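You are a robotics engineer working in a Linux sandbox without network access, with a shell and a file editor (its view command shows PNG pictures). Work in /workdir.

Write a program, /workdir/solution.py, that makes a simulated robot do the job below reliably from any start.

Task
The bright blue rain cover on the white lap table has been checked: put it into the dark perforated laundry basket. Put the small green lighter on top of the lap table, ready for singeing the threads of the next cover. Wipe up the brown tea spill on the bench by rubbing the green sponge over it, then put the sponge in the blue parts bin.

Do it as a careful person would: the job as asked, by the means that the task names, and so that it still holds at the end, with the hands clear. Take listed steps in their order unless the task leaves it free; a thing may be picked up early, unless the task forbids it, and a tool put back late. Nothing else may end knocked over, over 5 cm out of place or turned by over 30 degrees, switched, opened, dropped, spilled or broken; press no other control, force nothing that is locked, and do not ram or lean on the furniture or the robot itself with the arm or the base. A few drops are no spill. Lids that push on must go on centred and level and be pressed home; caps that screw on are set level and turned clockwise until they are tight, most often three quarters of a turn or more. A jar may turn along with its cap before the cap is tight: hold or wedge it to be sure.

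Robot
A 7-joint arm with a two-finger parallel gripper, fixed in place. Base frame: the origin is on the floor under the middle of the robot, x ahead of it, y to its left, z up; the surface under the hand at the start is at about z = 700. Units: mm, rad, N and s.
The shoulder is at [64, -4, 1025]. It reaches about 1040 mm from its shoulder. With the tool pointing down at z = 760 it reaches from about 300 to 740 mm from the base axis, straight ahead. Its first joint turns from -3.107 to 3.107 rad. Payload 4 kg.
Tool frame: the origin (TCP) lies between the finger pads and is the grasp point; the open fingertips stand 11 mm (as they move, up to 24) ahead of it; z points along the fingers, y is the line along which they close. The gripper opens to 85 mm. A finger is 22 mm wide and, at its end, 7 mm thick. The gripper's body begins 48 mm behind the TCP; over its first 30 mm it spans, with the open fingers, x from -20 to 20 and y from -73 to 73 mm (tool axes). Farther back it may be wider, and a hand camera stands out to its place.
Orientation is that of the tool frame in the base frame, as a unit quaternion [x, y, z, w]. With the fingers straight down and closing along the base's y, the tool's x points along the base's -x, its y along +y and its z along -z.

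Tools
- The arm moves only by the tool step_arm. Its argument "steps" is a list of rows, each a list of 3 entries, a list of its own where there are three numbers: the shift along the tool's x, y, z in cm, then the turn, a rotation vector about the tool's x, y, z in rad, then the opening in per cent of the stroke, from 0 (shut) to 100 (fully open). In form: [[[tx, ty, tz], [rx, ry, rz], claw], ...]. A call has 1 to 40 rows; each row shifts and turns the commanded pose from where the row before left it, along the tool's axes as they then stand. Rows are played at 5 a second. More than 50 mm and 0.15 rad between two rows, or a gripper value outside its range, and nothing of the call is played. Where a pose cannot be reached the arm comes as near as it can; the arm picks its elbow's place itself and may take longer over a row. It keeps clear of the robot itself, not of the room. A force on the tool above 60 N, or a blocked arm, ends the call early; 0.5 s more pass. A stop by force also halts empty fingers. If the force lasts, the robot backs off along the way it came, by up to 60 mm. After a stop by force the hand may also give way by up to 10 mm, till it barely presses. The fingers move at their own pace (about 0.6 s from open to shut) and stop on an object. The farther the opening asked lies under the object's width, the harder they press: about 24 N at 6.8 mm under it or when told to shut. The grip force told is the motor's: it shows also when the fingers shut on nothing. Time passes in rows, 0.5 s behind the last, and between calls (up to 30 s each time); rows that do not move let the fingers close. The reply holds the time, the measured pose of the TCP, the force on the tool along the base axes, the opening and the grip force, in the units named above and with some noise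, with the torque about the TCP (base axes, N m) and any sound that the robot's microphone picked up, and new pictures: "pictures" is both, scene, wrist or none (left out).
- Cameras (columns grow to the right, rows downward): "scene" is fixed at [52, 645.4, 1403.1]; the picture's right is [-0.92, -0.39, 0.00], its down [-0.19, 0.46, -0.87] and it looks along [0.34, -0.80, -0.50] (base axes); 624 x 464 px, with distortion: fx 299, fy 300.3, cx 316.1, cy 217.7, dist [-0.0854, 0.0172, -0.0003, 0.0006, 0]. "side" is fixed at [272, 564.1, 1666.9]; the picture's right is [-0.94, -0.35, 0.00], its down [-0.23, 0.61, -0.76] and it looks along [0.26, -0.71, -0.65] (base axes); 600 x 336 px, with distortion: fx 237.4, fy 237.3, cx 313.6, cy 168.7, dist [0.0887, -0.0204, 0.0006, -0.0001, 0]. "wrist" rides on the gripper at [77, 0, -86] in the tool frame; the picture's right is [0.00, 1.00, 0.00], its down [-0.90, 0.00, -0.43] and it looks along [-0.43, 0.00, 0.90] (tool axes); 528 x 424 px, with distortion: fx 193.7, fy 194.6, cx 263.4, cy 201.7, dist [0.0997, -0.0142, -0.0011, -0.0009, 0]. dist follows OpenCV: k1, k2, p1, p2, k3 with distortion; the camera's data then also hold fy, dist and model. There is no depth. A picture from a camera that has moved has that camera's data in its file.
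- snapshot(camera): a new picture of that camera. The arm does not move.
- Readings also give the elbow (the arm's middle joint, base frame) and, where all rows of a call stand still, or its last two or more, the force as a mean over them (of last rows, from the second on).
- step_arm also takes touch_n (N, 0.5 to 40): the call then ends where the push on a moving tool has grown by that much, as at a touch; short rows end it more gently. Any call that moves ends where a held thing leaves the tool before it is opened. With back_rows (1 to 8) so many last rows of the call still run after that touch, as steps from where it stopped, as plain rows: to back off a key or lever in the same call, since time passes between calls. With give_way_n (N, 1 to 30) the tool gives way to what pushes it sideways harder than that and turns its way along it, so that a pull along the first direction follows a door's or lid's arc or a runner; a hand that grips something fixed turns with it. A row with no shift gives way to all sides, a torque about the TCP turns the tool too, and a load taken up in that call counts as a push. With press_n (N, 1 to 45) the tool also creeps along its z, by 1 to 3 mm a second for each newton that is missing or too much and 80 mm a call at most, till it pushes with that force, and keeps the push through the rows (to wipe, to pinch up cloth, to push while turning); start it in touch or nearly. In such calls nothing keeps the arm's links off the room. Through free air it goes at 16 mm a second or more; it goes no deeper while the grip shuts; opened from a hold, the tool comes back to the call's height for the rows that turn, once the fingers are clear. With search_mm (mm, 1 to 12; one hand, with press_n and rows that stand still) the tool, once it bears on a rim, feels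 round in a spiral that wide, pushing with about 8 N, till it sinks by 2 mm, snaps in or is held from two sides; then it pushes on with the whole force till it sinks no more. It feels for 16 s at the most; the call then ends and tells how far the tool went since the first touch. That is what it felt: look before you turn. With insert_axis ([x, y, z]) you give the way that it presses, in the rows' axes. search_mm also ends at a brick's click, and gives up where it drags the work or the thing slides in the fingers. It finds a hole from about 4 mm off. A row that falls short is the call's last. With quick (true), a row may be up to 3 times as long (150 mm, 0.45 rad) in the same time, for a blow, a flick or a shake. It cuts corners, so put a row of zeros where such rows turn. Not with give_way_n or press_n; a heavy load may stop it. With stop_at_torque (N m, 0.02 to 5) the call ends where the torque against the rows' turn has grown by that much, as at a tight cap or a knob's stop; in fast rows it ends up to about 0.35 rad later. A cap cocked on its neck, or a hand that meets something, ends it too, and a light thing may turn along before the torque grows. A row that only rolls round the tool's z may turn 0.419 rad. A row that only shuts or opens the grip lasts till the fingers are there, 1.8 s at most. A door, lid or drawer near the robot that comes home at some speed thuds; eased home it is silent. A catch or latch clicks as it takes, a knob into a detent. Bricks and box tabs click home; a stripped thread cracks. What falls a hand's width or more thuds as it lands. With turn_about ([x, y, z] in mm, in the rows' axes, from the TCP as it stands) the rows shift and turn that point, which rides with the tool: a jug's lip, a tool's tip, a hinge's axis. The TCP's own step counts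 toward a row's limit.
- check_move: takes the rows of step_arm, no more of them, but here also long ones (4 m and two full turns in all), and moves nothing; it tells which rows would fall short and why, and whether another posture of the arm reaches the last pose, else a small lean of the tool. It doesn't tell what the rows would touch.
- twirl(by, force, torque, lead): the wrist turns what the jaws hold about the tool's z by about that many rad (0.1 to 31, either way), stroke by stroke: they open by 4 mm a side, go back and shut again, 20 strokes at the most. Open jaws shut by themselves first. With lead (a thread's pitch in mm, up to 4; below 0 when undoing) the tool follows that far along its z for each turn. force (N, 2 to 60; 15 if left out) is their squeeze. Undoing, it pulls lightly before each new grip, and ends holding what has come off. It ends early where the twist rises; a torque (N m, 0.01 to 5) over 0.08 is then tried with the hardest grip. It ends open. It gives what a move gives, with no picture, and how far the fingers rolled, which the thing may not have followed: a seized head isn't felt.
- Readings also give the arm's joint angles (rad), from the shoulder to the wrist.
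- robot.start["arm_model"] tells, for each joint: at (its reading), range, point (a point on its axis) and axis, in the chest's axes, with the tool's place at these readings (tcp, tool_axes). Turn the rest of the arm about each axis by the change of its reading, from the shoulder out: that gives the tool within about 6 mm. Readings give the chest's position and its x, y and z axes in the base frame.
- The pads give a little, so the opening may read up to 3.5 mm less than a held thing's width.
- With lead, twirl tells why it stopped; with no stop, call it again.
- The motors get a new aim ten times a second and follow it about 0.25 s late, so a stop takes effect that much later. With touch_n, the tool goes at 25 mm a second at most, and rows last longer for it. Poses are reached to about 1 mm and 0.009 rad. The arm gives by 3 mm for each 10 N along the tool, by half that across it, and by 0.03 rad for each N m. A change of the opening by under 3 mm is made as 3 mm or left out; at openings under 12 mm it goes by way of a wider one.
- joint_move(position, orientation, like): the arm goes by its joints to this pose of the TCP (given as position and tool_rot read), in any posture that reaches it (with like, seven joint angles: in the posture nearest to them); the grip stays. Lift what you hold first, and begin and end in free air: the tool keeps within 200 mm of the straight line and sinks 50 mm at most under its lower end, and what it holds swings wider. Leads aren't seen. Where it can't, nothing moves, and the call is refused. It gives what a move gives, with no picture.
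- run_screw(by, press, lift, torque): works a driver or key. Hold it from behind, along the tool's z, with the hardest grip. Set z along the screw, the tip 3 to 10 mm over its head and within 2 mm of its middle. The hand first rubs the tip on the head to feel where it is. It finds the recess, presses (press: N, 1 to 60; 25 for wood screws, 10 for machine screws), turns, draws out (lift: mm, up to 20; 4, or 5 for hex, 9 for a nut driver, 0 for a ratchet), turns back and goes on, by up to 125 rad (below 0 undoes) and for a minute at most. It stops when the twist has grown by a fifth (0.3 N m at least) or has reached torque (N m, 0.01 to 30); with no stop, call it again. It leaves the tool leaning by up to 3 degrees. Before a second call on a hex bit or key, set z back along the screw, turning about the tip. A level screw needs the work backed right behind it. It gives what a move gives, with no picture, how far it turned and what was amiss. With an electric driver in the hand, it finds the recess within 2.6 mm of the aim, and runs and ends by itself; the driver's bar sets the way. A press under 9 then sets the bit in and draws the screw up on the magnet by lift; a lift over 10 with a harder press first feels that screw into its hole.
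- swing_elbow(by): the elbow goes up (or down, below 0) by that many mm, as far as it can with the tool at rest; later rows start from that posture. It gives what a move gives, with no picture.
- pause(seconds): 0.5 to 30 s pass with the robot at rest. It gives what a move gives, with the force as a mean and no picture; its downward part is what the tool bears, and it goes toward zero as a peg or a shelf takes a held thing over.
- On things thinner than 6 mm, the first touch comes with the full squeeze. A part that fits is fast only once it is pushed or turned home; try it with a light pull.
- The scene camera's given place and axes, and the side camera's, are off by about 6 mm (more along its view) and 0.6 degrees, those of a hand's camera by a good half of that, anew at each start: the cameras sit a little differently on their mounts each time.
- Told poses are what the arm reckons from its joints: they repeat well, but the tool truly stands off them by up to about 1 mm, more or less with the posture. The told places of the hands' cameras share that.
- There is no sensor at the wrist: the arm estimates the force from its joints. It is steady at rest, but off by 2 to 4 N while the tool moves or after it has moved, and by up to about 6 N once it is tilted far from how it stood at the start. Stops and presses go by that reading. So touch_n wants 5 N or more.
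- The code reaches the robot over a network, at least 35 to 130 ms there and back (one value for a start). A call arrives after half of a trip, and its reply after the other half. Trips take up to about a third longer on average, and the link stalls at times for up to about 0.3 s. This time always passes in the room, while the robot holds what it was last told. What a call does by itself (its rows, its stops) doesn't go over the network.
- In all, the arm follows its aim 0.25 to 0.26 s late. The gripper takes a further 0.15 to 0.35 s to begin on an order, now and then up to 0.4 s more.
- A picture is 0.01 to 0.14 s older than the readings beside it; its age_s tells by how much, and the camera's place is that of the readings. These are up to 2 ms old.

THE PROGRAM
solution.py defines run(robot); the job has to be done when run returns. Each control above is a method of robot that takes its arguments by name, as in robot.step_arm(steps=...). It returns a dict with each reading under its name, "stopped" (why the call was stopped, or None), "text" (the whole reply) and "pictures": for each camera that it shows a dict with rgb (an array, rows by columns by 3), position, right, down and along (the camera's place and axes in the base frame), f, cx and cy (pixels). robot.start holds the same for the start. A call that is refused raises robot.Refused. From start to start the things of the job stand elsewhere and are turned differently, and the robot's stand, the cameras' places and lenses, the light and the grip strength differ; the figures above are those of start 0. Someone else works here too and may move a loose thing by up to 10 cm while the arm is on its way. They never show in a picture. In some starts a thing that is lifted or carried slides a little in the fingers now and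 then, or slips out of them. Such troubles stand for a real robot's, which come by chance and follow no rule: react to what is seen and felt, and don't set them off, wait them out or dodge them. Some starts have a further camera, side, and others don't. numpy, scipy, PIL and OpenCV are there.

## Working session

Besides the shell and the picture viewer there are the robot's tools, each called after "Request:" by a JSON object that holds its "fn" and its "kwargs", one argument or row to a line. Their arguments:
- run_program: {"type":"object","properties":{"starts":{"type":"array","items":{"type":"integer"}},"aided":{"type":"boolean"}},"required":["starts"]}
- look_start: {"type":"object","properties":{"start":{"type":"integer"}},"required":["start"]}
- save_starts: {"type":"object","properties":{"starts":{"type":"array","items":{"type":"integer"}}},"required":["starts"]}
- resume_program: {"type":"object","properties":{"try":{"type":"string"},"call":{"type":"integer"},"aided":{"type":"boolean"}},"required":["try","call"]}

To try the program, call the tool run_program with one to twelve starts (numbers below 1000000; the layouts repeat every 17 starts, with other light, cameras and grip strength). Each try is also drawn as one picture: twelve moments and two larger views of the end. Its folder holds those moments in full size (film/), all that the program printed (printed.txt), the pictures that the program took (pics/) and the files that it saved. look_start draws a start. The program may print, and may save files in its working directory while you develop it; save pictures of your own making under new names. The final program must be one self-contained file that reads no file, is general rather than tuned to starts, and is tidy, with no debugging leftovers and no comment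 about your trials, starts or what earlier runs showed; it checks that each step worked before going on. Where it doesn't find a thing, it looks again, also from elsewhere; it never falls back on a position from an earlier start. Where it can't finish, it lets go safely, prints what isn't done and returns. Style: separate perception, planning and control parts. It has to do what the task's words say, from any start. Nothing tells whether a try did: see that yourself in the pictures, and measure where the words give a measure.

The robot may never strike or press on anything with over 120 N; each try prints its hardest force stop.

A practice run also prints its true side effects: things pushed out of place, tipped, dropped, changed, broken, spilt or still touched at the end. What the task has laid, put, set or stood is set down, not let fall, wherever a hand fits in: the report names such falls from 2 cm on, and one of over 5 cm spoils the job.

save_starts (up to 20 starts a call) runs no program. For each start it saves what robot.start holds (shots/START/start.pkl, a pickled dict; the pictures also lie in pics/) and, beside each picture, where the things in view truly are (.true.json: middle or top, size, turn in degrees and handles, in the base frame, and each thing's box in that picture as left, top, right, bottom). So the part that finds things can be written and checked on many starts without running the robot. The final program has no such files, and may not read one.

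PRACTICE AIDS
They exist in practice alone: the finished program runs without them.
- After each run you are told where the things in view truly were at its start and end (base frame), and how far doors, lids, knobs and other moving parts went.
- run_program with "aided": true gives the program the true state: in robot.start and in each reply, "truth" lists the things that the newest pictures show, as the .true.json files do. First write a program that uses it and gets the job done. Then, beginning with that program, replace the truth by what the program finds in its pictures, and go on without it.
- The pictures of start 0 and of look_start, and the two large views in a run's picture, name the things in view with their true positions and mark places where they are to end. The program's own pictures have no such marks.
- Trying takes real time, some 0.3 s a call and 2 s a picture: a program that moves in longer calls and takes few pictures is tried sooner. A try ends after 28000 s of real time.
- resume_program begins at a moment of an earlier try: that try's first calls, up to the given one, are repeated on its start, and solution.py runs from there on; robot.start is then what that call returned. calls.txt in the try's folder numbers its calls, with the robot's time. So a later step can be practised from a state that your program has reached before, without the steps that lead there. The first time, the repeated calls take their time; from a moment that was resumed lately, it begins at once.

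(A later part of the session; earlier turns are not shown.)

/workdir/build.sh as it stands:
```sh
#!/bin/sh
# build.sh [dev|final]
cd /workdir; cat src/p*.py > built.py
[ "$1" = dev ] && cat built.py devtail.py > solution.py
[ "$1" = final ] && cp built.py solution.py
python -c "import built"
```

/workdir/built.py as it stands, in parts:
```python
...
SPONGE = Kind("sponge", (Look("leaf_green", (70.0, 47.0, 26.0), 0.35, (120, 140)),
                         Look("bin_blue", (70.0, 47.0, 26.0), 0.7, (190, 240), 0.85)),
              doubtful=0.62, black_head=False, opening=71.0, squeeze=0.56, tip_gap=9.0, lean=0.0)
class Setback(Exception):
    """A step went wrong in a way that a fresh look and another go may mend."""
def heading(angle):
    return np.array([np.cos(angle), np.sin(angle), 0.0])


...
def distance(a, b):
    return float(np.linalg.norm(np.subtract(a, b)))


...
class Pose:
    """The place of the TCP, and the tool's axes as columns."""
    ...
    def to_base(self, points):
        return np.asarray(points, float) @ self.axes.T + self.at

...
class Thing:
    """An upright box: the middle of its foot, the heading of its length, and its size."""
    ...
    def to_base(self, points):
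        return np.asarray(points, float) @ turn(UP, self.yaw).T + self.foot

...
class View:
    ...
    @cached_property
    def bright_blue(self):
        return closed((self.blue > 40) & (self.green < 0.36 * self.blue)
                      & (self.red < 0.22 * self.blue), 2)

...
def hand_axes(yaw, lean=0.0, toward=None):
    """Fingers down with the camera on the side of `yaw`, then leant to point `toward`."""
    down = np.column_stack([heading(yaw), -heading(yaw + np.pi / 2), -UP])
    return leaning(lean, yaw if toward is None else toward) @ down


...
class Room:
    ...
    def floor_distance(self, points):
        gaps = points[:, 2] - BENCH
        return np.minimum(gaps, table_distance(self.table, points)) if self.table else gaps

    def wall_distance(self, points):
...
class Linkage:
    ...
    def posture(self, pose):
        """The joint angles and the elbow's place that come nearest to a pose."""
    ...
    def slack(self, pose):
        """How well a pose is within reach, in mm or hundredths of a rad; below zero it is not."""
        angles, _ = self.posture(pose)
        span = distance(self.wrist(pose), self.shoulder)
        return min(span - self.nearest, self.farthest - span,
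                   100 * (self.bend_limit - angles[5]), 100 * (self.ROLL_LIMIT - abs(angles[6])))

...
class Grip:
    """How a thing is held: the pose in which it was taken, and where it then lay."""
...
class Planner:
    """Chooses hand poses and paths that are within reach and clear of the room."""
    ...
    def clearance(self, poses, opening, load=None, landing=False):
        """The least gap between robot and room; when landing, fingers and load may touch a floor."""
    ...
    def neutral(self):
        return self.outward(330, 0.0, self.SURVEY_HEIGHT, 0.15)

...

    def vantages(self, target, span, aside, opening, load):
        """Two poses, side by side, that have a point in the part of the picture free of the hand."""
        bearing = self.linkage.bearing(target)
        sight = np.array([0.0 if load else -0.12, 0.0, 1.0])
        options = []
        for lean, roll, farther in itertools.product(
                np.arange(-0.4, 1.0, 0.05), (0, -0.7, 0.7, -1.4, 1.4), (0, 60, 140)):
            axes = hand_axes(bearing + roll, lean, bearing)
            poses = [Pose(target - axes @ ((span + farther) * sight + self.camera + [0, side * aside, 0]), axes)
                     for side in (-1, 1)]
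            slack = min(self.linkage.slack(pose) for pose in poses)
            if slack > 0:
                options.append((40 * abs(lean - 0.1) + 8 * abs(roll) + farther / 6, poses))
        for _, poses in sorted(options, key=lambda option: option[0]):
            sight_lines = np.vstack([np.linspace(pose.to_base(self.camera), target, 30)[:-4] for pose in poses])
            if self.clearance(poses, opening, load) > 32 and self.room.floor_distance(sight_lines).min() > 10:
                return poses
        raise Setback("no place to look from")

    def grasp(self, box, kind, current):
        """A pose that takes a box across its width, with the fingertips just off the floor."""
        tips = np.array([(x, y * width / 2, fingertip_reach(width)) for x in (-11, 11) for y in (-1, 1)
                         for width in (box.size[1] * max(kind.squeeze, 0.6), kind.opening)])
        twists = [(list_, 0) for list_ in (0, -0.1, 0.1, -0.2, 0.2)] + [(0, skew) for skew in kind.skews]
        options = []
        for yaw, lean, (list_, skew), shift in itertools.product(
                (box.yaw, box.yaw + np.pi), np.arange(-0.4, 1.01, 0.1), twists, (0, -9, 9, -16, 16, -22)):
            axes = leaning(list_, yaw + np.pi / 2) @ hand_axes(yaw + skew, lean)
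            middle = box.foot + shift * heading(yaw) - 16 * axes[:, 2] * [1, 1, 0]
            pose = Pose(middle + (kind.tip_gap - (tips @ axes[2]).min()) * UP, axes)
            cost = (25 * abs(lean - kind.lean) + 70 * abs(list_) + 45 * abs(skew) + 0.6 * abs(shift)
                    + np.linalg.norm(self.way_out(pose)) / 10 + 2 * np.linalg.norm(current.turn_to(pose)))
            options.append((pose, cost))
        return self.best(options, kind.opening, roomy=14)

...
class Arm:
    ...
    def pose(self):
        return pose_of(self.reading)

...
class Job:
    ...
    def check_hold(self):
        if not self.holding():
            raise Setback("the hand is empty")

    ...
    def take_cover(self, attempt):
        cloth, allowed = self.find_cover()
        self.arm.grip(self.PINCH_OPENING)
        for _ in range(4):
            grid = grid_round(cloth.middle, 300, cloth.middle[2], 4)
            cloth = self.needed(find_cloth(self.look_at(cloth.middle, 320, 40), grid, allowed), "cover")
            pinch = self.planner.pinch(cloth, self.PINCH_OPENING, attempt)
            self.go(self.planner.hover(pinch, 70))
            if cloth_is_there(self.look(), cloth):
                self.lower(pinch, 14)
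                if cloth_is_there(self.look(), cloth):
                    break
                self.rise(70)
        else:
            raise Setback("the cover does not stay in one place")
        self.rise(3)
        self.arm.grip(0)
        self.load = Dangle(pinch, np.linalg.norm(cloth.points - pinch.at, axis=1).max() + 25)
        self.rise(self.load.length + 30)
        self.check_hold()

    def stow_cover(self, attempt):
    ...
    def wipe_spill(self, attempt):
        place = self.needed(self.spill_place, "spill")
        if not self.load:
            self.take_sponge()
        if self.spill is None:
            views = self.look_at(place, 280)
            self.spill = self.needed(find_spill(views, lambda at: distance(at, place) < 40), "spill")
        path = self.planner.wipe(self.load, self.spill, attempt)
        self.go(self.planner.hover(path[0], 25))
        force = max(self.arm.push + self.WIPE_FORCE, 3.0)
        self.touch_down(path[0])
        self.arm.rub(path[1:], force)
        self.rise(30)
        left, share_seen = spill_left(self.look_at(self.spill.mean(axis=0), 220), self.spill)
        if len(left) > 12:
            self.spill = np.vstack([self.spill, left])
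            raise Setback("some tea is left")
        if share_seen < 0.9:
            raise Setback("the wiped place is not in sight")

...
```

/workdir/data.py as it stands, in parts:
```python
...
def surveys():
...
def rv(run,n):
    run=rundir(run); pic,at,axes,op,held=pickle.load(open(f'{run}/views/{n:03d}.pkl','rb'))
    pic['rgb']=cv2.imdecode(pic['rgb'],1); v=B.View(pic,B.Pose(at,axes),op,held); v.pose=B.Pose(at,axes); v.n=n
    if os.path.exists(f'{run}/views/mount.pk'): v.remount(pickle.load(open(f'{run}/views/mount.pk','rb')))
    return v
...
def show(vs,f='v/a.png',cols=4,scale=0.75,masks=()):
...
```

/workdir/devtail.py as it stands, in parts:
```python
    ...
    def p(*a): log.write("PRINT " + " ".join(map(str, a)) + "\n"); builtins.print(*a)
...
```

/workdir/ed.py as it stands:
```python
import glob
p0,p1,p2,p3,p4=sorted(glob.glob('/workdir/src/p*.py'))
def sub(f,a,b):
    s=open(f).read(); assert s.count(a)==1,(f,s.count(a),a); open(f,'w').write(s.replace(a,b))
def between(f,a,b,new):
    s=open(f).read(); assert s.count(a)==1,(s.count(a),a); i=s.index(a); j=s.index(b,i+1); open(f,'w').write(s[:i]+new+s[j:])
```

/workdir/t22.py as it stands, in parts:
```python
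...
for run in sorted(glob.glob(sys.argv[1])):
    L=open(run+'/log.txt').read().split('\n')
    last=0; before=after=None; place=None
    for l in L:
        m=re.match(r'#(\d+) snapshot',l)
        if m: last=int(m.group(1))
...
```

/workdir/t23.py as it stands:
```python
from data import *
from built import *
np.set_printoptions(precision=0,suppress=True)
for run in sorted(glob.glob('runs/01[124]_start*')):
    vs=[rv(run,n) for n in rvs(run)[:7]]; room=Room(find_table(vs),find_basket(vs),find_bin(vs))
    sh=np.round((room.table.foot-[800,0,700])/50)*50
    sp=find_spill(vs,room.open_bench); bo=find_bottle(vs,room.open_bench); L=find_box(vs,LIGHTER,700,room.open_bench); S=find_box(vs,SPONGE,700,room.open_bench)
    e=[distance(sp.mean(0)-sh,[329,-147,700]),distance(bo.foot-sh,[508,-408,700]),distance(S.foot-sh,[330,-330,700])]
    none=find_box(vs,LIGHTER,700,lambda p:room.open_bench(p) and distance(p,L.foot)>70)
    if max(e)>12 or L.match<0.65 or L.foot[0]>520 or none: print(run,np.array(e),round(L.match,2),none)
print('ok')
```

```bash
cd /workdir && cat a.out; for s in 63 74; do awk '/hand is empty/{c++} c>=1' runs/017_start$s/log.txt | awk '/find_spill/{f=1} f' | head -22 | grep -v step_arm | cut -c1-100 | tr '\n' ';'; echo; done; python - <<'E'
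from data import *
import re
vs=[]
for s in (63,74):
    run=f'runs/017_start{s}'; L=open(run+'/log.txt').read(); L=L[L.index('hand is empty'):L.index('at try 2')]
    ns=[int(n) for n in re.findall(r'#(\d+) snapshot',L)]; print(ns)
    vs+=[rv(run,n) for n in [ns[1],ns[4]]+ns[-2:]]
show(vs,masks=['bright_blue'],cols=4,scale=0.8)
E
```

```text
runs/012_start55 [ 2. 15.  1.] 0.86 None
Traceback (most recent call last):
  File "/workdir/t23.py", line 8, in <module>
    e=[distance(sp.mean(0)-sh,[329,-147,700]),distance(bo.foot-sh,[508,-408,700]),distance(S.foot-sh,[330,-330,700])]
                                                       ^^^^^^^
AttributeError: 'NoneType' object has no attribute 'foot'
  find_spill -> A(336, 3)[329. 103. 700.] (0.1s);#50 snapshot;#52 snapshot;  locate_cover -> None (0.0s);  find_cloth -> None (0.0s);  locate_cover -> [ 611.92 -124.08  745.81] (0.0s);#54 snapshot;#56 snapshot;  locate_cover -> None (0.0s);PRINT Could not put the rain cover into the laundry basket at try 2: the cover is not in sight;#59 joint_move 0 {} t113.6 [299.7, 419.9, 1180.8] F[0.3, -0.1, -0.8] w85.2/0.1 q[ 1.16  0.38  0.04  ;#60 snapshot;#61 joint_move 0 {} t117.5 [390.1, 29.8, 1180.4] F[0.3, -1.4, -1.2] w85.2/0.0 q[ 0.1  -0.06  0.    1;#62 snapshot;#63 joint_move 0 {} t121.7 [310.0, -360.7, 1180.3] F[-0.4, 0.6, 0.4] w85.2/0.0 q[-1.11  0.26 -0.08  ;#64 snapshot;
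  find_spill -> A(322, 3)[327. -48. 700.] (0.1s);#50 snapshot;#52 snapshot;  locate_cover -> None (0.0s);  find_cloth -> None (0.0s);  locate_cover -> [ 623.78 -217.91  730.35] (0.0s);#54 snapshot;#56 snapshot;  locate_cover -> [ 647.05 -227.41  792.03] (0.0s);  find_cloth -> Cloth([ 647. -231.  777.] d60 n885) (0.0s);#59 snapshot;#61 snapshot;  find_cloth -> Cloth([ 651. -226.  777.] d61 n1014) (0.0s);  pinch RAISED Setback('no room for the hand');PRINT Could not put the rain cover into the laundry basket at try 2: no room for the hand;
[33, 36, 38, 40, 42, 44, 46, 48, 50, 52, 54, 56]
[33, 36, 38, 40, 42, 44, 46, 48, 50, 52, 54, 56, 59, 61]
```

View /workdir/v/a.png

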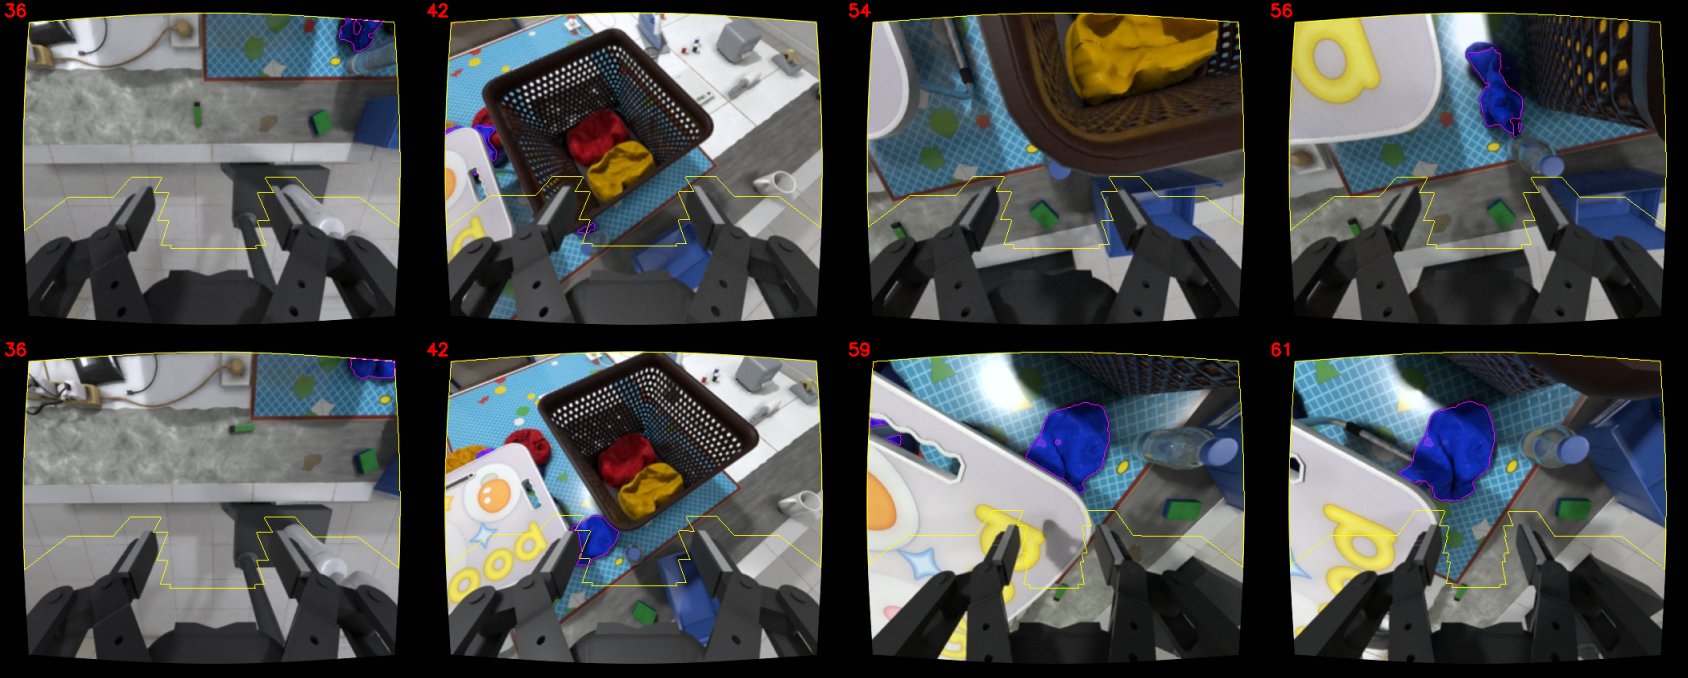

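```bash
cd /workdir && python - <<'E'
from ed import *
between(p2,"    def vantages(self","    def grasp(self",'''    def vantages(self, target, span, aside, opening, load):
        """Two poses, side by side, that show a point past the hand; a load stays over the bench."""
        bearing = self.linkage.bearing(target)
        sight = np.array([0.0 if load else -0.12, 0.0, 1.0])
        options = []
        for lean, roll, farther in itertools.product(
                np.arange(-0.4, 1.0, 0.05), (0, -0.7, 0.7, -1.4, 1.4), (0, 60, 140)):
            axes = hand_axes(bearing + roll, lean, bearing)
            poses = [Pose(target - axes @ ((span + farther) * sight + self.camera + [0, side * aside, 0]), axes)
                     for side in (-1, 1)]
            if min(self.linkage.slack(pose) for pose in poses) > 0:
                lines = np.vstack([np.linspace(pose.to_base(self.camera), target, 30)[:-4] for pose in poses])
                blocked = min(self.room.floor_distance(lines).min(), self.room.wall_distance(lines).min()) < 10
                overhang = max(target[0] - 50 - min(pose.at[0] for pose in poses), 0) if load else 0
                options.append((40 * abs(lean - 0.1) + 8 * abs(roll) + farther / 6 + overhang / 3 + 80 * blocked,
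                                poses))
        for _, poses in sorted(options, key=lambda option: option[0]):
            if self.clearance(poses, opening, load) > 32:
                return poses
        raise Setback("no place to look from")

''')
sub(p4,'''        force = max(self.arm.push''','''        self.check_hold()
        force = max(self.arm.push''')
s=open('t23.py').read().replace("distance(bo.foot-sh,[508,-408,700])","distance(bo.foot-sh,[508,-408,700]) if bo else 99")
open('t23.py','w').write(s)
E
./build.sh dev; python t23.py; grep -c "find_bottle -> T" runs/01[24]*/log.txt | sed 's/.*start//; s/.log.txt//' | tr '\n' ' '
cat > t24.py <<'E'
from data import *
np.set_printoptions(precision=2,suppress=True)
S=surveys()
for s,d in S.items():
    T=d['T']; P=B.Planner(d['start']); R=P.room
    sh=np.array(T['scouring sponge']['centre'])-[330,-330,713]
    th=lambda n,size,dy=0: B.Thing(np.array([*T[n]['centre'][:2],700.]),np.radians(T[n].get('yaw',28.7)+dy),size)
    R.table=B.Thing(np.array([800,0,700.])+sh,np.pi/2,B.TABLE); R.basket=th('laundry basket',B.BASKET,90); R.bin=th('parts bin',B.BIN,-90); R.bottle=B.Thing(np.array([508,-408,700.])+sh,0,B.BOTTLE)
    sp=th('scouring sponge',B.SPONGE.looks[0].size); G=B.Grip(P.grasp(sp,B.SPONGE,P.neutral()),sp,B.SPONGE,26)
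    o=[]
    for t,a,b in ((R.bin.foot+[0,0,60],400,130),(np.array([329,-147,700])+sh,280,50),(np.array([329,-147,700])+sh,220,50)):
        ps=P.vantages(t,a,b,26,G); o+=[round(min(p.at[0] for p in ps)-sh[0]),round(ps[0].axes[:,2]@B.heading(P.linkage.bearing(t)),2),round(P.linkage.posture(ps[0])[0][6],1),'|']
    print(s%17,*o)
E
python t24.py
```

```text
runs/012_start55 [ 2. 15.  1.] 0.86 None
runs/014_start68 [ 3. 99.  3.] 0.79 None
ok
53:2 54:3 55:2 56:2 57:2 58:1 59:1 60:6 61:2 62:2 66:1 69:1 63:2 64:3 65:2 67:1 68:1 70:2 71:3 72:2 73:2 74:2 75:1 76:1 0 296 0.25 -1.6 | 290 0.1 -1.7 | 301 0.05 -1.7 |
1 257 -0.25 0.3 | 295 0.1 1.6 | 300 0.1 1.6 |
2 278 0.1 -1.6 | 283 -0.2 0.2 | 279 -0.25 0.2 |
3 266 0.2 -1.6 | 291 0.1 -1.7 | 302 0.05 -1.7 |
4 300 -0.2 1.0 | 290 0.1 1.7 | 301 0.05 1.7 |
5 248 0.1 -1.6 | 274 -0.15 0.2 | 280 -0.25 0.2 |
6 268 0.1 -1.6 | 283 -0.2 0.2 | 279 -0.25 0.2 |
7 217 0.05 -1.7 | 283 -0.2 0.2 | 278 -0.25 0.2 |
8 228 0.1 -1.7 | 282 -0.2 0.2 | 277 -0.25 0.2 |
9 223 -0.0 -1.7 | 290 0.1 1.7 | 301 0.05 1.7 |
10 260 -0.0 -1.6 | 293 0.1 1.7 | 304 0.05 1.7 |
11 265 0.1 -1.6 | 276 -0.15 0.2 | 274 -0.2 0.2 |
12 271 0.05 -1.6 | 276 0.1 1.7 | 294 -0.0 1.7 |
13 284 0.05 -1.6 | 276 0.1 1.7 | 294 -0.0 1.7 |
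14 270 0.1 -1.6 | 275 -0.15 0.2 | 274 -0.2 0.2 |
15 230 -0.15 1.0 | 304 0.1 1.7 | 309 0.1 1.7 |
16 235 0.1 -1.6 | 283 -0.15 0.2 | 274 -0.15 0.2 |
```

```bash
cd /workdir && sed -i 's/max(target\[0\] - 50 - min/max(target[0] - 75 - min/' src/p2_planning.py && ./build.sh dev && python t24.py | tr '\n' ';' && (python fuzz.py 300 334 1 > a.out 2>&1 & python fuzz.py 400 417 0 > b.out 2>&1; wait); echo; cut -c1-240 a.out b.out
```

```text
0 296 0.25 -1.6 | 254 -0.1 0.2 | 248 -0.1 0.2 |;1 243 -0.2 0.3 | 254 -0.1 0.1 | 247 0.1 1.0 |;2 278 0.1 -1.6 | 253 -0.05 0.2 | 250 -0.05 0.2 |;3 266 0.2 -1.6 | 256 -0.1 0.2 | 251 -0.1 0.2 |;4 268 0.1 -1.6 | 255 -0.1 0.2 | 238 -0.0 0.2 |;5 248 0.1 -1.6 | 255 -0.05 0.2 | 252 -0.05 0.2 |;6 268 0.1 -1.6 | 253 -0.05 0.2 | 250 -0.05 0.2 |;7 208 0.1 -1.8 | 253 -0.05 0.2 | 250 -0.05 0.2 |;8 228 0.1 -1.7 | 252 -0.05 0.2 | 249 -0.05 0.2 |;9 203 0.1 -1.8 | 254 -0.1 0.2 | 254 -0.0 1.0 |;10 239 0.1 -1.7 | 255 -0.1 0.2 | 237 -0.0 0.2 |;11 265 0.1 -1.6 | 256 -0.05 0.2 | 253 -0.05 0.2 |;12 262 0.1 -1.6 | 256 -0.1 0.2 | 251 -0.1 0.2 |;13 275 0.1 -1.6 | 257 -0.1 0.2 | 251 -0.1 0.2 |;14 270 0.1 -1.6 | 256 -0.05 0.2 | 253 -0.05 0.2 |;15 207 -0.05 1.1 | 254 0.05 1.0 | 257 0.05 1.0 |;16 235 0.1 -1.6 | 253 -0.0 0.2 | 253 -0.0 0.2 |;
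bad 0.0 of 34 tips [0.   0.   0.   0.   0.   0.25] clear [ 7.16  9.22 11.17 11.32 11.82 11.82] t 7.80031681060791
bad 0.0 of 17 tips [0.   0.   0.   0.   0.   0.25] clear [ 8.77 11.82 11.82 11.82 11.82 11.82] t 6.900012016296387
```

Request:
{"fn": "run_program", "kwargs": {
  "starts": [77,78,79,80,81,82,83,84,85,86,87,88]
}}

```text
start 77: the program ran to its end; ended at 202 s after 109 calls; force stops 0; side effects: none; picture: runs/018_start77/film.png
truly, at the start (base frame, mm): bright blue rain cover middle [844.0, 383.0, 960.0], its own corners (two of the hem, then the upper outer ends) [[759.0, 469.0, 967.0], [753.0, 332.0, 959.0], [904.0, 230.0, 971.0], [949.0, 497.0, 959.0]], the middle of its top edge [933.0, 367.0, 953.0], 90% lying open; laundry basket middle [770.0, -315.0, 874.0], turned -90.0 degrees; thread lighter middle [266.0, 266.0, 706.0], turned 10.0 degrees; lap table top top [780.0, 280.0, 950.0], turned -90.0 degrees; scouring sponge middle [330.0, -30.0, 713.0]; parts bin middle [272.0, -251.0, 762.0], turned 154.0 degrees; bottle cap middle [508.0, -108.0, 891.0], turned 110.0 degrees
truly, at the end (base frame, mm): bright blue rain cover middle [747.0, -336.0, 789.0], its own corners (two of the hem, then the upper outer ends) [[737.0, -269.0, 771.0], [691.0, -362.0, 841.0], [722.0, -297.0, 736.0], [786.0, -354.0, 748.0]], the middle of its top edge [743.0, -387.0, 797.0], 31% lying open; laundry basket middle [770.0, -315.0, 874.0], turned -90.0 degrees; thread lighter middle [714.0, 232.0, 956.0], turned 20.0 degrees; lap table top top [781.0, 280.0, 950.0], turned -90.0 degrees; scouring sponge middle [285.0, -257.0, 717.0]; parts bin middle [272.0, -251.0, 762.0], turned 154.0 degrees; bottle cap middle [508.0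, -108.0, 891.0], turned 110.0 degrees; water bottle middle [508.0, -108.0, 799.0], turned 110.0 degrees
truly, parts that move: left folding leg turns from 0 (shut) to 96 (open) degrees: -0 at the start, -0 to -0 on the way, -0 at the end; right folding leg turns from 0 (shut) to 96 (open) degrees: -0 at the start, -0 to -0 on the way, -0 at the end
The job is done.

start 78: the program ran to its end; ended at 196 s after 95 calls; force stops 0; side effects: none; picture: runs/018_start78/film.png
truly, at the start (base frame, mm): bright blue rain cover middle [844.0, 383.0, 960.0], its own corners (two of the hem, then the upper outer ends) [[759.0, 469.0, 967.0], [753.0, 332.0, 959.0], [904.0, 230.0, 971.0], [949.0, 497.0, 959.0]], the middle of its top edge [933.0, 367.0, 953.0], 90% lying open; laundry basket middle [770.0, -315.0, 874.0], turned -90.0 degrees; thread lighter middle [395.0, 383.0, 706.0], turned -176.0 degrees; lap table top top [780.0, 280.0, 950.0], turned -90.0 degrees; scouring sponge middle [330.0, -30.0, 713.0]; parts bin middle [315.0, -284.0, 762.0], turned -136.0 degrees
truly, at the end (base frame, mm): bright blue rain cover middle [765.0, -340.0, 788.0], its own corners (two of the hem, then the upper outer ends) [[747.0, -273.0, 769.0], [699.0, -362.0, 844.0], [733.0, -300.0, 770.0], [811.0, -353.0, 746.0]], the middle of its top edge [767.0, -391.0, 762.0], 30% lying open; laundry basket middle [770.0, -315.0, 874.0], turned -90.0 degrees; thread lighter middle [755.0, 299.0, 956.0], turned -157.0 degrees; lap table top top [780.0, 280.0, 950.0], turned -90.0 degrees; scouring sponge middle [307.0, -294.0, 717.0]; parts bin middle [315.0, -284.0, 762.0], turned -136.0 degrees; bottle cap middle [508.0, -108.0, 891.0], turned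 110.0 degrees; water bottle middle [508.0, -108.0, 799.0], turned 110.0 degrees
truly, parts that move: left folding leg turns from 0 (shut) to 96 (open) degrees: -0 at the start, -0 to -0 on the way, 0 at the end; right folding leg turns from 0 (shut) to 96 (open) degrees: -0 at the start, -0 to -0 on the way, -0 at the end
The job is done.

start 79: the program ran to its end; ended at 182 s after 95 calls; force stops 0; side effects: none; picture: runs/018_start79/film.png
truly, at the start (base frame, mm): bright blue rain cover middle [844.0, 183.0, 960.0], its own corners (two of the hem, then the upper outer ends) [[759.0, 269.0, 967.0], [753.0, 132.0, 959.0], [904.0, 30.0, 971.0], [949.0, 297.0, 959.0]], the middle of its top edge [933.0, 167.0, 953.0], 90% lying open; laundry basket middle [770.0, -515.0, 874.0], turned -90.0 degrees; thread lighter middle [382.0, 71.0, 706.0], turned -162.0 degrees; lap table top top [780.0, 80.0, 950.0], turned -90.0 degrees; scouring sponge middle [330.0, -230.0, 713.0]; parts bin middle [294.0, -475.0, 762.0], turned 65.0 degrees; bottle cap middle [508.0, -308.0, 891.0], turned 110.0 degrees
truly, at the end (base frame, mm): bright blue rain cover middle [730.0, -504.0, 779.0], its own corners (two of the hem, then the upper outer ends) [[687.0, -461.0, 742.0], [662.0, -484.0, 775.0], [720.0, -495.0, 739.0], [798.0, -470.0, 751.0]], the middle of its top edge [803.0, -556.0, 786.0], 40% lying open; laundry basket middle [770.0, -515.0, 874.0], turned -90.0 degrees; thread lighter middle [781.0, 99.0, 956.0], turned -172.0 degrees; lap table top top [780.0, 80.0, 950.0], turned -90.0 degrees; scouring sponge middle [286.0, -492.0, 717.0]; parts bin middle [294.0, -475.0, 762.0], turned 65.0 degrees; bottle cap middle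 [508.0, -308.0, 891.0], turned 110.0 degrees
truly, parts that move: left folding leg turns from 0 (shut) to 96 (open) degrees: -0 at the start, -0 to -0 on the way, 0 at the end; right folding leg turns from 0 (shut) to 96 (open) degrees: -0 at the start, -0 to -0 on the way, -0 at the end
The job is done.

start 80: the program ran to its end; ended at 203 s after 95 calls; force stops 0; side effects: none; picture: runs/018_start80/film.png
truly, at the start (base frame, mm): bright blue rain cover middle [844.0, 333.0, 960.0], its own corners (two of the hem, then the upper outer ends) [[759.0, 420.0, 967.0], [753.0, 282.0, 959.0], [904.0, 180.0, 971.0], [949.0, 447.0, 959.0]], the middle of its top edge [933.0, 317.0, 953.0], 90% lying open; laundry basket middle [770.0, -365.0, 874.0], turned -90.0 degrees; thread lighter middle [360.0, 354.0, 706.0], turned -179.0 degrees; lap table top top [780.0, 230.0, 950.0], turned -90.0 degrees; scouring sponge middle [330.0, -80.0, 713.0]; parts bin middle [323.0, -339.0, 762.0], turned -5.0 degrees; bottle cap middle [508.0, -158.0, 891.0], turned 110.0 degrees
truly, at the end (base frame, mm): bright blue rain cover middle [763.0, -382.0, 791.0], its own corners (two of the hem, then the upper outer ends) [[711.0, -385.0, 772.0], [706.0, -334.0, 832.0], [722.0, -359.0, 738.0], [834.0, -363.0, 730.0]], the middle of its top edge [822.0, -423.0, 771.0], 33% lying open; laundry basket middle [770.0, -365.0, 874.0], turned -90.0 degrees; thread lighter middle [778.0, 252.0, 956.0], turned -160.0 degrees; lap table top top [780.0, 230.0, 950.0], turned -90.0 degrees; scouring sponge middle [342.0, -340.0, 717.0]; parts bin middle [323.0, -339.0, 762.0], turned -5.0 degrees; bottle cap middle [508.0, -158.0, 891.0], turned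 110.0 degrees; water bottle middle [508.0, -158.0, 799.0], turned 110.0 degrees
truly, parts that move: left folding leg turns from 0 (shut) to 96 (open) degrees: -0 at the start, -0 to -0 on the way, -0 at the end; right folding leg turns from 0 (shut) to 96 (open) degrees: -0 at the start, -0 to -0 on the way, -0 at the end
The job is done.

start 81: the program ran to its end; ended at 198 s after 95 calls; force stops 0; side effects: none; picture: runs/018_start81/film.png
truly, at the start (base frame, mm): bright blue rain cover middle [844.0, 333.0, 960.0], its own corners (two of the hem, then the upper outer ends) [[759.0, 419.0, 967.0], [753.0, 282.0, 959.0], [904.0, 180.0, 971.0], [949.0, 447.0, 959.0]], the middle of its top edge [933.0, 317.0, 953.0], 90% lying open; laundry basket middle [770.0, -365.0, 874.0], turned -90.0 degrees; thread lighter middle [241.0, 260.0, 706.0], turned -18.0 degrees; lap table top top [780.0, 230.0, 950.0], turned -90.0 degrees; scouring sponge middle [330.0, -80.0, 713.0]; parts bin middle [338.0, -350.0, 762.0], turned -168.0 degrees
truly, at the end (base frame, mm): bright blue rain cover middle [773.0, -362.0, 786.0], its own corners (two of the hem, then the upper outer ends) [[751.0, -310.0, 752.0], [727.0, -395.0, 794.0], [697.0, -381.0, 735.0], [834.0, -400.0, 740.0]], the middle of its top edge [798.0, -426.0, 790.0], 35% lying open; laundry basket middle [770.0, -365.0, 874.0], turned -90.0 degrees; thread lighter middle [767.0, 248.0, 956.0], turned 19.0 degrees; lap table top top [780.0, 230.0, 950.0], turned -90.0 degrees; scouring sponge middle [355.0, -346.0, 717.0]; parts bin middle [338.0, -350.0, 762.0], turned -168.0 degrees; bottle cap middle [508.0, -158.0, 891.0], turned 110.0 degrees; water bottle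 middle [508.0, -158.0, 799.0], turned 110.0 degrees
truly, parts that move: left folding leg turns from 0 (shut) to 96 (open) degrees: -0 at the start, -0 to 0.1 on the way, 0.1 at the end; right folding leg turns from 0 (shut) to 96 (open) degrees: -0 at the start, -0 to -0 on the way, -0 at the end
The job is done.

start 82: the program ran to its end; ended at 257 s after 141 calls; force stops 0; side effects: lighter tipped; picture: runs/018_start82/film.png
truly, at the start (base frame, mm): bright blue rain cover middle [844.0, 183.0, 960.0], its own corners (two of the hem, then the upper outer ends) [[759.0, 269.0, 967.0], [753.0, 132.0, 959.0], [904.0, 30.0, 971.0], [949.0, 297.0, 959.0]], the middle of its top edge [933.0, 167.0, 953.0], 90% lying open; laundry basket middle [770.0, -515.0, 874.0], turned -90.0 degrees; thread lighter middle [324.0, 89.0, 706.0], turned 161.0 degrees; lap table top top [780.0, 80.0, 950.0], turned -90.0 degrees; scouring sponge middle [330.0, -230.0, 713.0]; parts bin middle [311.0, -425.0, 762.0], turned 112.0 degrees
truly, at the end (base frame, mm): bright blue rain cover middle [715.0, -499.0, 776.0], its own corners (two of the hem, then the upper outer ends) [[691.0, -466.0, 737.0], [643.0, -483.0, 805.0], [721.0, -488.0, 744.0], [814.0, -492.0, 743.0]], the middle of its top edge [759.0, -572.0, 781.0], 40% lying open; laundry basket middle [770.0, -515.0, 874.0], turned -90.0 degrees; thread lighter middle [804.0, 98.0, 962.0], turned 8.0 degrees; lap table top top [780.0, 80.0, 950.0], turned -90.0 degrees; scouring sponge middle [318.0, -438.0, 717.0]; parts bin middle [311.0, -425.0, 762.0], turned 112.0 degrees; bottle cap middle [508.0, -308.0, 891.0], turned 110.0 degrees
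truly, parts that move: left folding leg turns from 0 (shut) to 96 (open) degrees: -0 at the start, -0 to -0 on the way, 0 at the end; right folding leg turns from 0 (shut) to 96 (open) degrees: -0 at the start, -0 to -0 on the way, -0 at the end
Could not put the lighter on the lap table at try 1: stopped in row 13: the held thing left the tool
The job is done.

start 83: the program ran to its end; ended at 199 s after 95 calls; force stops 0; side effects: none; picture: runs/018_start83/film.png
truly, at the start (base frame, mm): bright blue rain cover middle [844.0, 433.0, 960.0], its own corners (two of the hem, then the upper outer ends) [[759.0, 519.0, 967.0], [753.0, 382.0, 959.0], [904.0, 280.0, 971.0], [949.0, 547.0, 959.0]], the middle of its top edge [933.0, 417.0, 953.0], 90% lying open; laundry basket middle [770.0, -265.0, 874.0], turned -90.0 degrees; thread lighter middle [324.0, 336.0, 706.0], turned -81.0 degrees; lap table top top [780.0, 330.0, 950.0], turned -90.0 degrees; scouring sponge middle [330.0, 20.0, 713.0]; parts bin middle [280.0, -206.0, 762.0], turned 166.0 degrees; bottle cap middle [508.0, -58.0, 891.0], turned 110.0 degrees
truly, at the end (base frame, mm): bright blue rain cover middle [755.0, -284.0, 794.0], its own corners (two of the hem, then the upper outer ends) [[720.0, -255.0, 762.0], [686.0, -294.0, 858.0], [704.0, -260.0, 733.0], [811.0, -283.0, 739.0]], the middle of its top edge [787.0, -325.0, 768.0], 30% lying open; laundry basket middle [770.0, -265.0, 874.0], turned -90.0 degrees; thread lighter middle [733.0, 349.0, 956.0], turned -152.0 degrees; lap table top top [780.0, 330.0, 950.0], turned -90.0 degrees; scouring sponge middle [300.0, -212.0, 717.0]; parts bin middle [280.0, -206.0, 762.0], turned 166.0 degrees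; bottle cap middle [508.0, -58.0, 891.0], turned 110.0 degrees; water bottle middle [508.0, -58.0, 799.0], turned 110.0 degrees
truly, parts that move: right folding leg turns from 0 (shut) to 96 (open) degrees: -0 at the start, -0 to -0 on the way, -0 at the end; left folding leg turns from 0 (shut) to 96 (open) degrees: -0 at the start, -0 to -0 on the way, -0 at the end
The job is done.

start 84: the program ran to its end; ended at 201 s after 95 calls; force stops 0; side effects: none; picture: runs/018_start84/film.png
truly, at the start (base frame, mm): bright blue rain cover middle [894.0, 233.0, 960.0], its own corners (two of the hem, then the upper outer ends) [[809.0, 319.0, 967.0], [803.0, 182.0, 959.0], [954.0, 80.0, 971.0], [999.0, 347.0, 959.0]], the middle of its top edge [983.0, 217.0, 953.0], 90% lying open; laundry basket middle [820.0, -465.0, 874.0], turned -90.0 degrees; thread lighter middle [261.0, 282.0, 706.0], turned 178.0 degrees; lap table top top [830.0, 130.0, 950.0], turned -90.0 degrees; scouring sponge middle [380.0, -180.0, 713.0]; parts bin middle [340.0, -397.0, 762.0], turned -165.0 degrees
truly, at the end (base frame, mm): bright blue rain cover middle [783.0, -443.0, 785.0], its own corners (two of the hem, then the upper outer ends) [[738.0, -411.0, 762.0], [728.0, -408.0, 811.0], [775.0, -461.0, 735.0], [830.0, -387.0, 767.0]], the middle of its top edge [853.0, -469.0, 757.0], 31% lying open; laundry basket middle [820.0, -465.0, 874.0], turned -90.0 degrees; thread lighter middle [814.0, 154.0, 956.0], turned -168.0 degrees; lap table top top [830.0, 130.0, 950.0], turned -90.0 degrees; scouring sponge middle [356.0, -394.0, 717.0]; parts bin middle [340.0, -397.0, 762.0], turned -165.0 degrees; bottle cap middle [558.0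, -258.0, 891.0], turned 110.0 degrees
truly, parts that move: left folding leg turns from 0 (shut) to 96 (open) degrees: -0 at the start, -0 to -0 on the way, 0 at the end; right folding leg turns from 0 (shut) to 96 (open) degrees: -0 at the start, -0 to -0 on the way, -0 at the end
The job is done.

start 85: the program ran to its end; ended at 210 s after 95 calls; force stops 0; side effects: none; picture: runs/018_start85/film.png
truly, at the start (base frame, mm): bright blue rain cover middle [844.0, 83.0, 960.0], its own corners (two of the hem, then the upper outer ends) [[759.0, 169.0, 967.0], [753.0, 32.0, 959.0], [904.0, -70.0, 971.0], [949.0, 197.0, 959.0]], the middle of its top edge [933.0, 67.0, 953.0], 90% lying open; laundry basket middle [770.0, -615.0, 874.0], turned -90.0 degrees; thread lighter middle [350.0, 143.0, 706.0], turned -124.0 degrees; lap table top top [780.0, -20.0, 950.0], turned -90.0 degrees; scouring sponge middle [330.0, -330.0, 713.0]; parts bin middle [336.0, -597.0, 762.0], turned 11.0 degrees
truly, at the end (base frame, mm): bright blue rain cover middle [773.0, -575.0, 789.0], its own corners (two of the hem, then the upper outer ends) [[767.0, -532.0, 746.0], [704.0, -574.0, 799.0], [769.0, -665.0, 771.0], [771.0, -603.0, 749.0]], the middle of its top edge [846.0, -565.0, 756.0], 36% lying open; laundry basket middle [770.0, -615.0, 874.0], turned -90.0 degrees; thread lighter middle [781.0, 1.0, 956.0], turned 180.0 degrees; lap table top top [780.0, -20.0, 950.0], turned -90.0 degrees; scouring sponge middle [353.0, -592.0, 717.0]; parts bin middle [336.0, -597.0, 762.0], turned 11.0 degrees
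truly, parts that move: left folding leg turns from 0 (shut) to 96 (open) degrees: -0 at the start, -0 to 0.1 on the way, 0 at the end; right folding leg turns from 0 (shut) to 96 (open) degrees: -0 at the start, -0 to -0 on the way, -0 at the end
The job is done.

start 86: the program ran to its end; ended at 187 s after 96 calls; force stops 0; side effects: none; picture: runs/018_start86/film.png
truly, at the start (base frame, mm): bright blue rain cover middle [894.0, 433.0, 960.0], its own corners (two of the hem, then the upper outer ends) [[809.0, 519.0, 967.0], [803.0, 382.0, 959.0], [954.0, 280.0, 971.0], [999.0, 547.0, 959.0]], the middle of its top edge [983.0, 417.0, 953.0], 90% lying open; laundry basket middle [820.0, -265.0, 874.0], turned -90.0 degrees; thread lighter middle [248.0, 181.0, 706.0], turned 102.0 degrees; lap table top top [830.0, 330.0, 950.0], turned -90.0 degrees; scouring sponge middle [380.0, 20.0, 713.0]; parts bin middle [360.0, -147.0, 762.0], turned 98.0 degrees; bottle cap middle [558.0, -58.0, 891.0], turned 110.0 degrees
truly, at the end (base frame, mm): bright blue rain cover middle [828.0, -257.0, 788.0], its own corners (two of the hem, then the upper outer ends) [[810.0, -199.0, 751.0], [758.0, -226.0, 808.0], [779.0, -289.0, 746.0], [852.0, -271.0, 741.0]], the middle of its top edge [907.0, -289.0, 767.0], 33% lying open; laundry basket middle [820.0, -265.0, 874.0], turned -90.0 degrees; thread lighter middle [771.0, 227.0, 956.0], turned 18.0 degrees; lap table top top [830.0, 330.0, 950.0], turned -90.0 degrees; scouring sponge middle [360.0, -168.0, 717.0]; parts bin middle [360.0, -147.0, 762.0], turned 98.0 degrees; bottle cap middle [558.0, -58.0, 891.0], turned 110.0 degrees; water bottle middle [558.0, -58.0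, 799.0], turned 110.0 degrees
truly, parts that move: right folding leg turns from 0 (shut) to 96 (open) degrees: -0 at the start, -0 to -0 on the way, -0 at the end; left folding leg turns from 0 (shut) to 96 (open) degrees: -0 at the start, -0 to -0 on the way, -0 at the end
The job is done.

start 87: the program ran to its end; ended at 191 s after 95 calls; force stops 0; side effects: none; picture: runs/018_start87/film.png
truly, at the start (base frame, mm): bright blue rain cover middle [844.0, 183.0, 960.0], its own corners (two of the hem, then the upper outer ends) [[759.0, 269.0, 967.0], [753.0, 132.0, 959.0], [904.0, 30.0, 971.0], [949.0, 297.0, 959.0]], the middle of its top edge [933.0, 167.0, 953.0], 90% lying open; laundry basket middle [770.0, -515.0, 874.0], turned -90.0 degrees; thread lighter middle [323.0, 367.0, 706.0], turned -77.0 degrees; lap table top top [780.0, 80.0, 950.0], turned -90.0 degrees; scouring sponge middle [330.0, -230.0, 713.0]; parts bin middle [317.0, -449.0, 762.0], turned -41.0 degrees; bottle cap middle [508.0, -308.0, 891.0], turned 110.0 degrees
truly, at the end (base frame, mm): bright blue rain cover middle [723.0, -511.0, 783.0], its own corners (two of the hem, then the upper outer ends) [[670.0, -486.0, 747.0], [656.0, -488.0, 805.0], [721.0, -509.0, 735.0], [789.0, -479.0, 754.0]], the middle of its top edge [803.0, -549.0, 784.0], 35% lying open; laundry basket middle [770.0, -515.0, 874.0], turned -90.0 degrees; thread lighter middle [802.0, 100.0, 956.0], turned -173.0 degrees; lap table top top [780.0, 80.0, 950.0], turned -90.0 degrees; scouring sponge middle [331.0, -459.0, 717.0]; parts bin middle [317.0, -449.0, 762.0], turned -41.0 degrees; bottle cap middle [508.0, -308.0, 891.0], turned 110.0 degrees
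truly, parts that move: left folding leg turns from 0 (shut) to 96 (open) degrees: -0 at the start, -0 to -0 on the way, 0 at the end; right folding leg turns from 0 (shut) to 96 (open) degrees: -0 at the start, -0 to -0 on the way, -0 at the end
The job is done.

start 88: the program ran to its end; ended at 195 s after 95 calls; force stops 0; side effects: none; picture: runs/018_start88/film.png
truly, at the start (base frame, mm): bright blue rain cover middle [844.0, 83.0, 960.0], its own corners (two of the hem, then the upper outer ends) [[759.0, 169.0, 967.0], [753.0, 32.0, 959.0], [904.0, -70.0, 971.0], [949.0, 197.0, 959.0]], the middle of its top edge [933.0, 67.0, 953.0], 90% lying open; laundry basket middle [770.0, -615.0, 874.0], turned -90.0 degrees; thread lighter middle [345.0, -48.0, 706.0], turned -87.0 degrees; lap table top top [780.0, -20.0, 950.0], turned -90.0 degrees; scouring sponge middle [330.0, -330.0, 713.0]; parts bin middle [296.0, -549.0, 762.0], turned 31.0 degrees
truly, at the end (base frame, mm): bright blue rain cover middle [713.0, -612.0, 778.0], its own corners (two of the hem, then the upper outer ends) [[735.0, -547.0, 757.0], [661.0, -568.0, 761.0], [711.0, -599.0, 731.0], [786.0, -620.0, 763.0]], the middle of its top edge [757.0, -687.0, 799.0], 39% lying open; laundry basket middle [770.0, -615.0, 874.0], turned -90.0 degrees; thread lighter middle [800.0, 0.0, 956.0], turned 0.0 degrees; lap table top top [781.0, -21.0, 950.0], turned -90.0 degrees; scouring sponge middle [278.0, -557.0, 717.0]; parts bin middle [296.0, -549.0, 762.0], turned 31.0 degrees
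truly, parts that move: left folding leg turns from 0 (shut) to 96 (open) degrees: -0 at the start, -0 to 0.3 on the way, 0.3 at the end; right folding leg turns from 0 (shut) to 96 (open) degrees: -0 at the start, -0 to 0.2 on the way, 0.2 at the end
The job is done.
```

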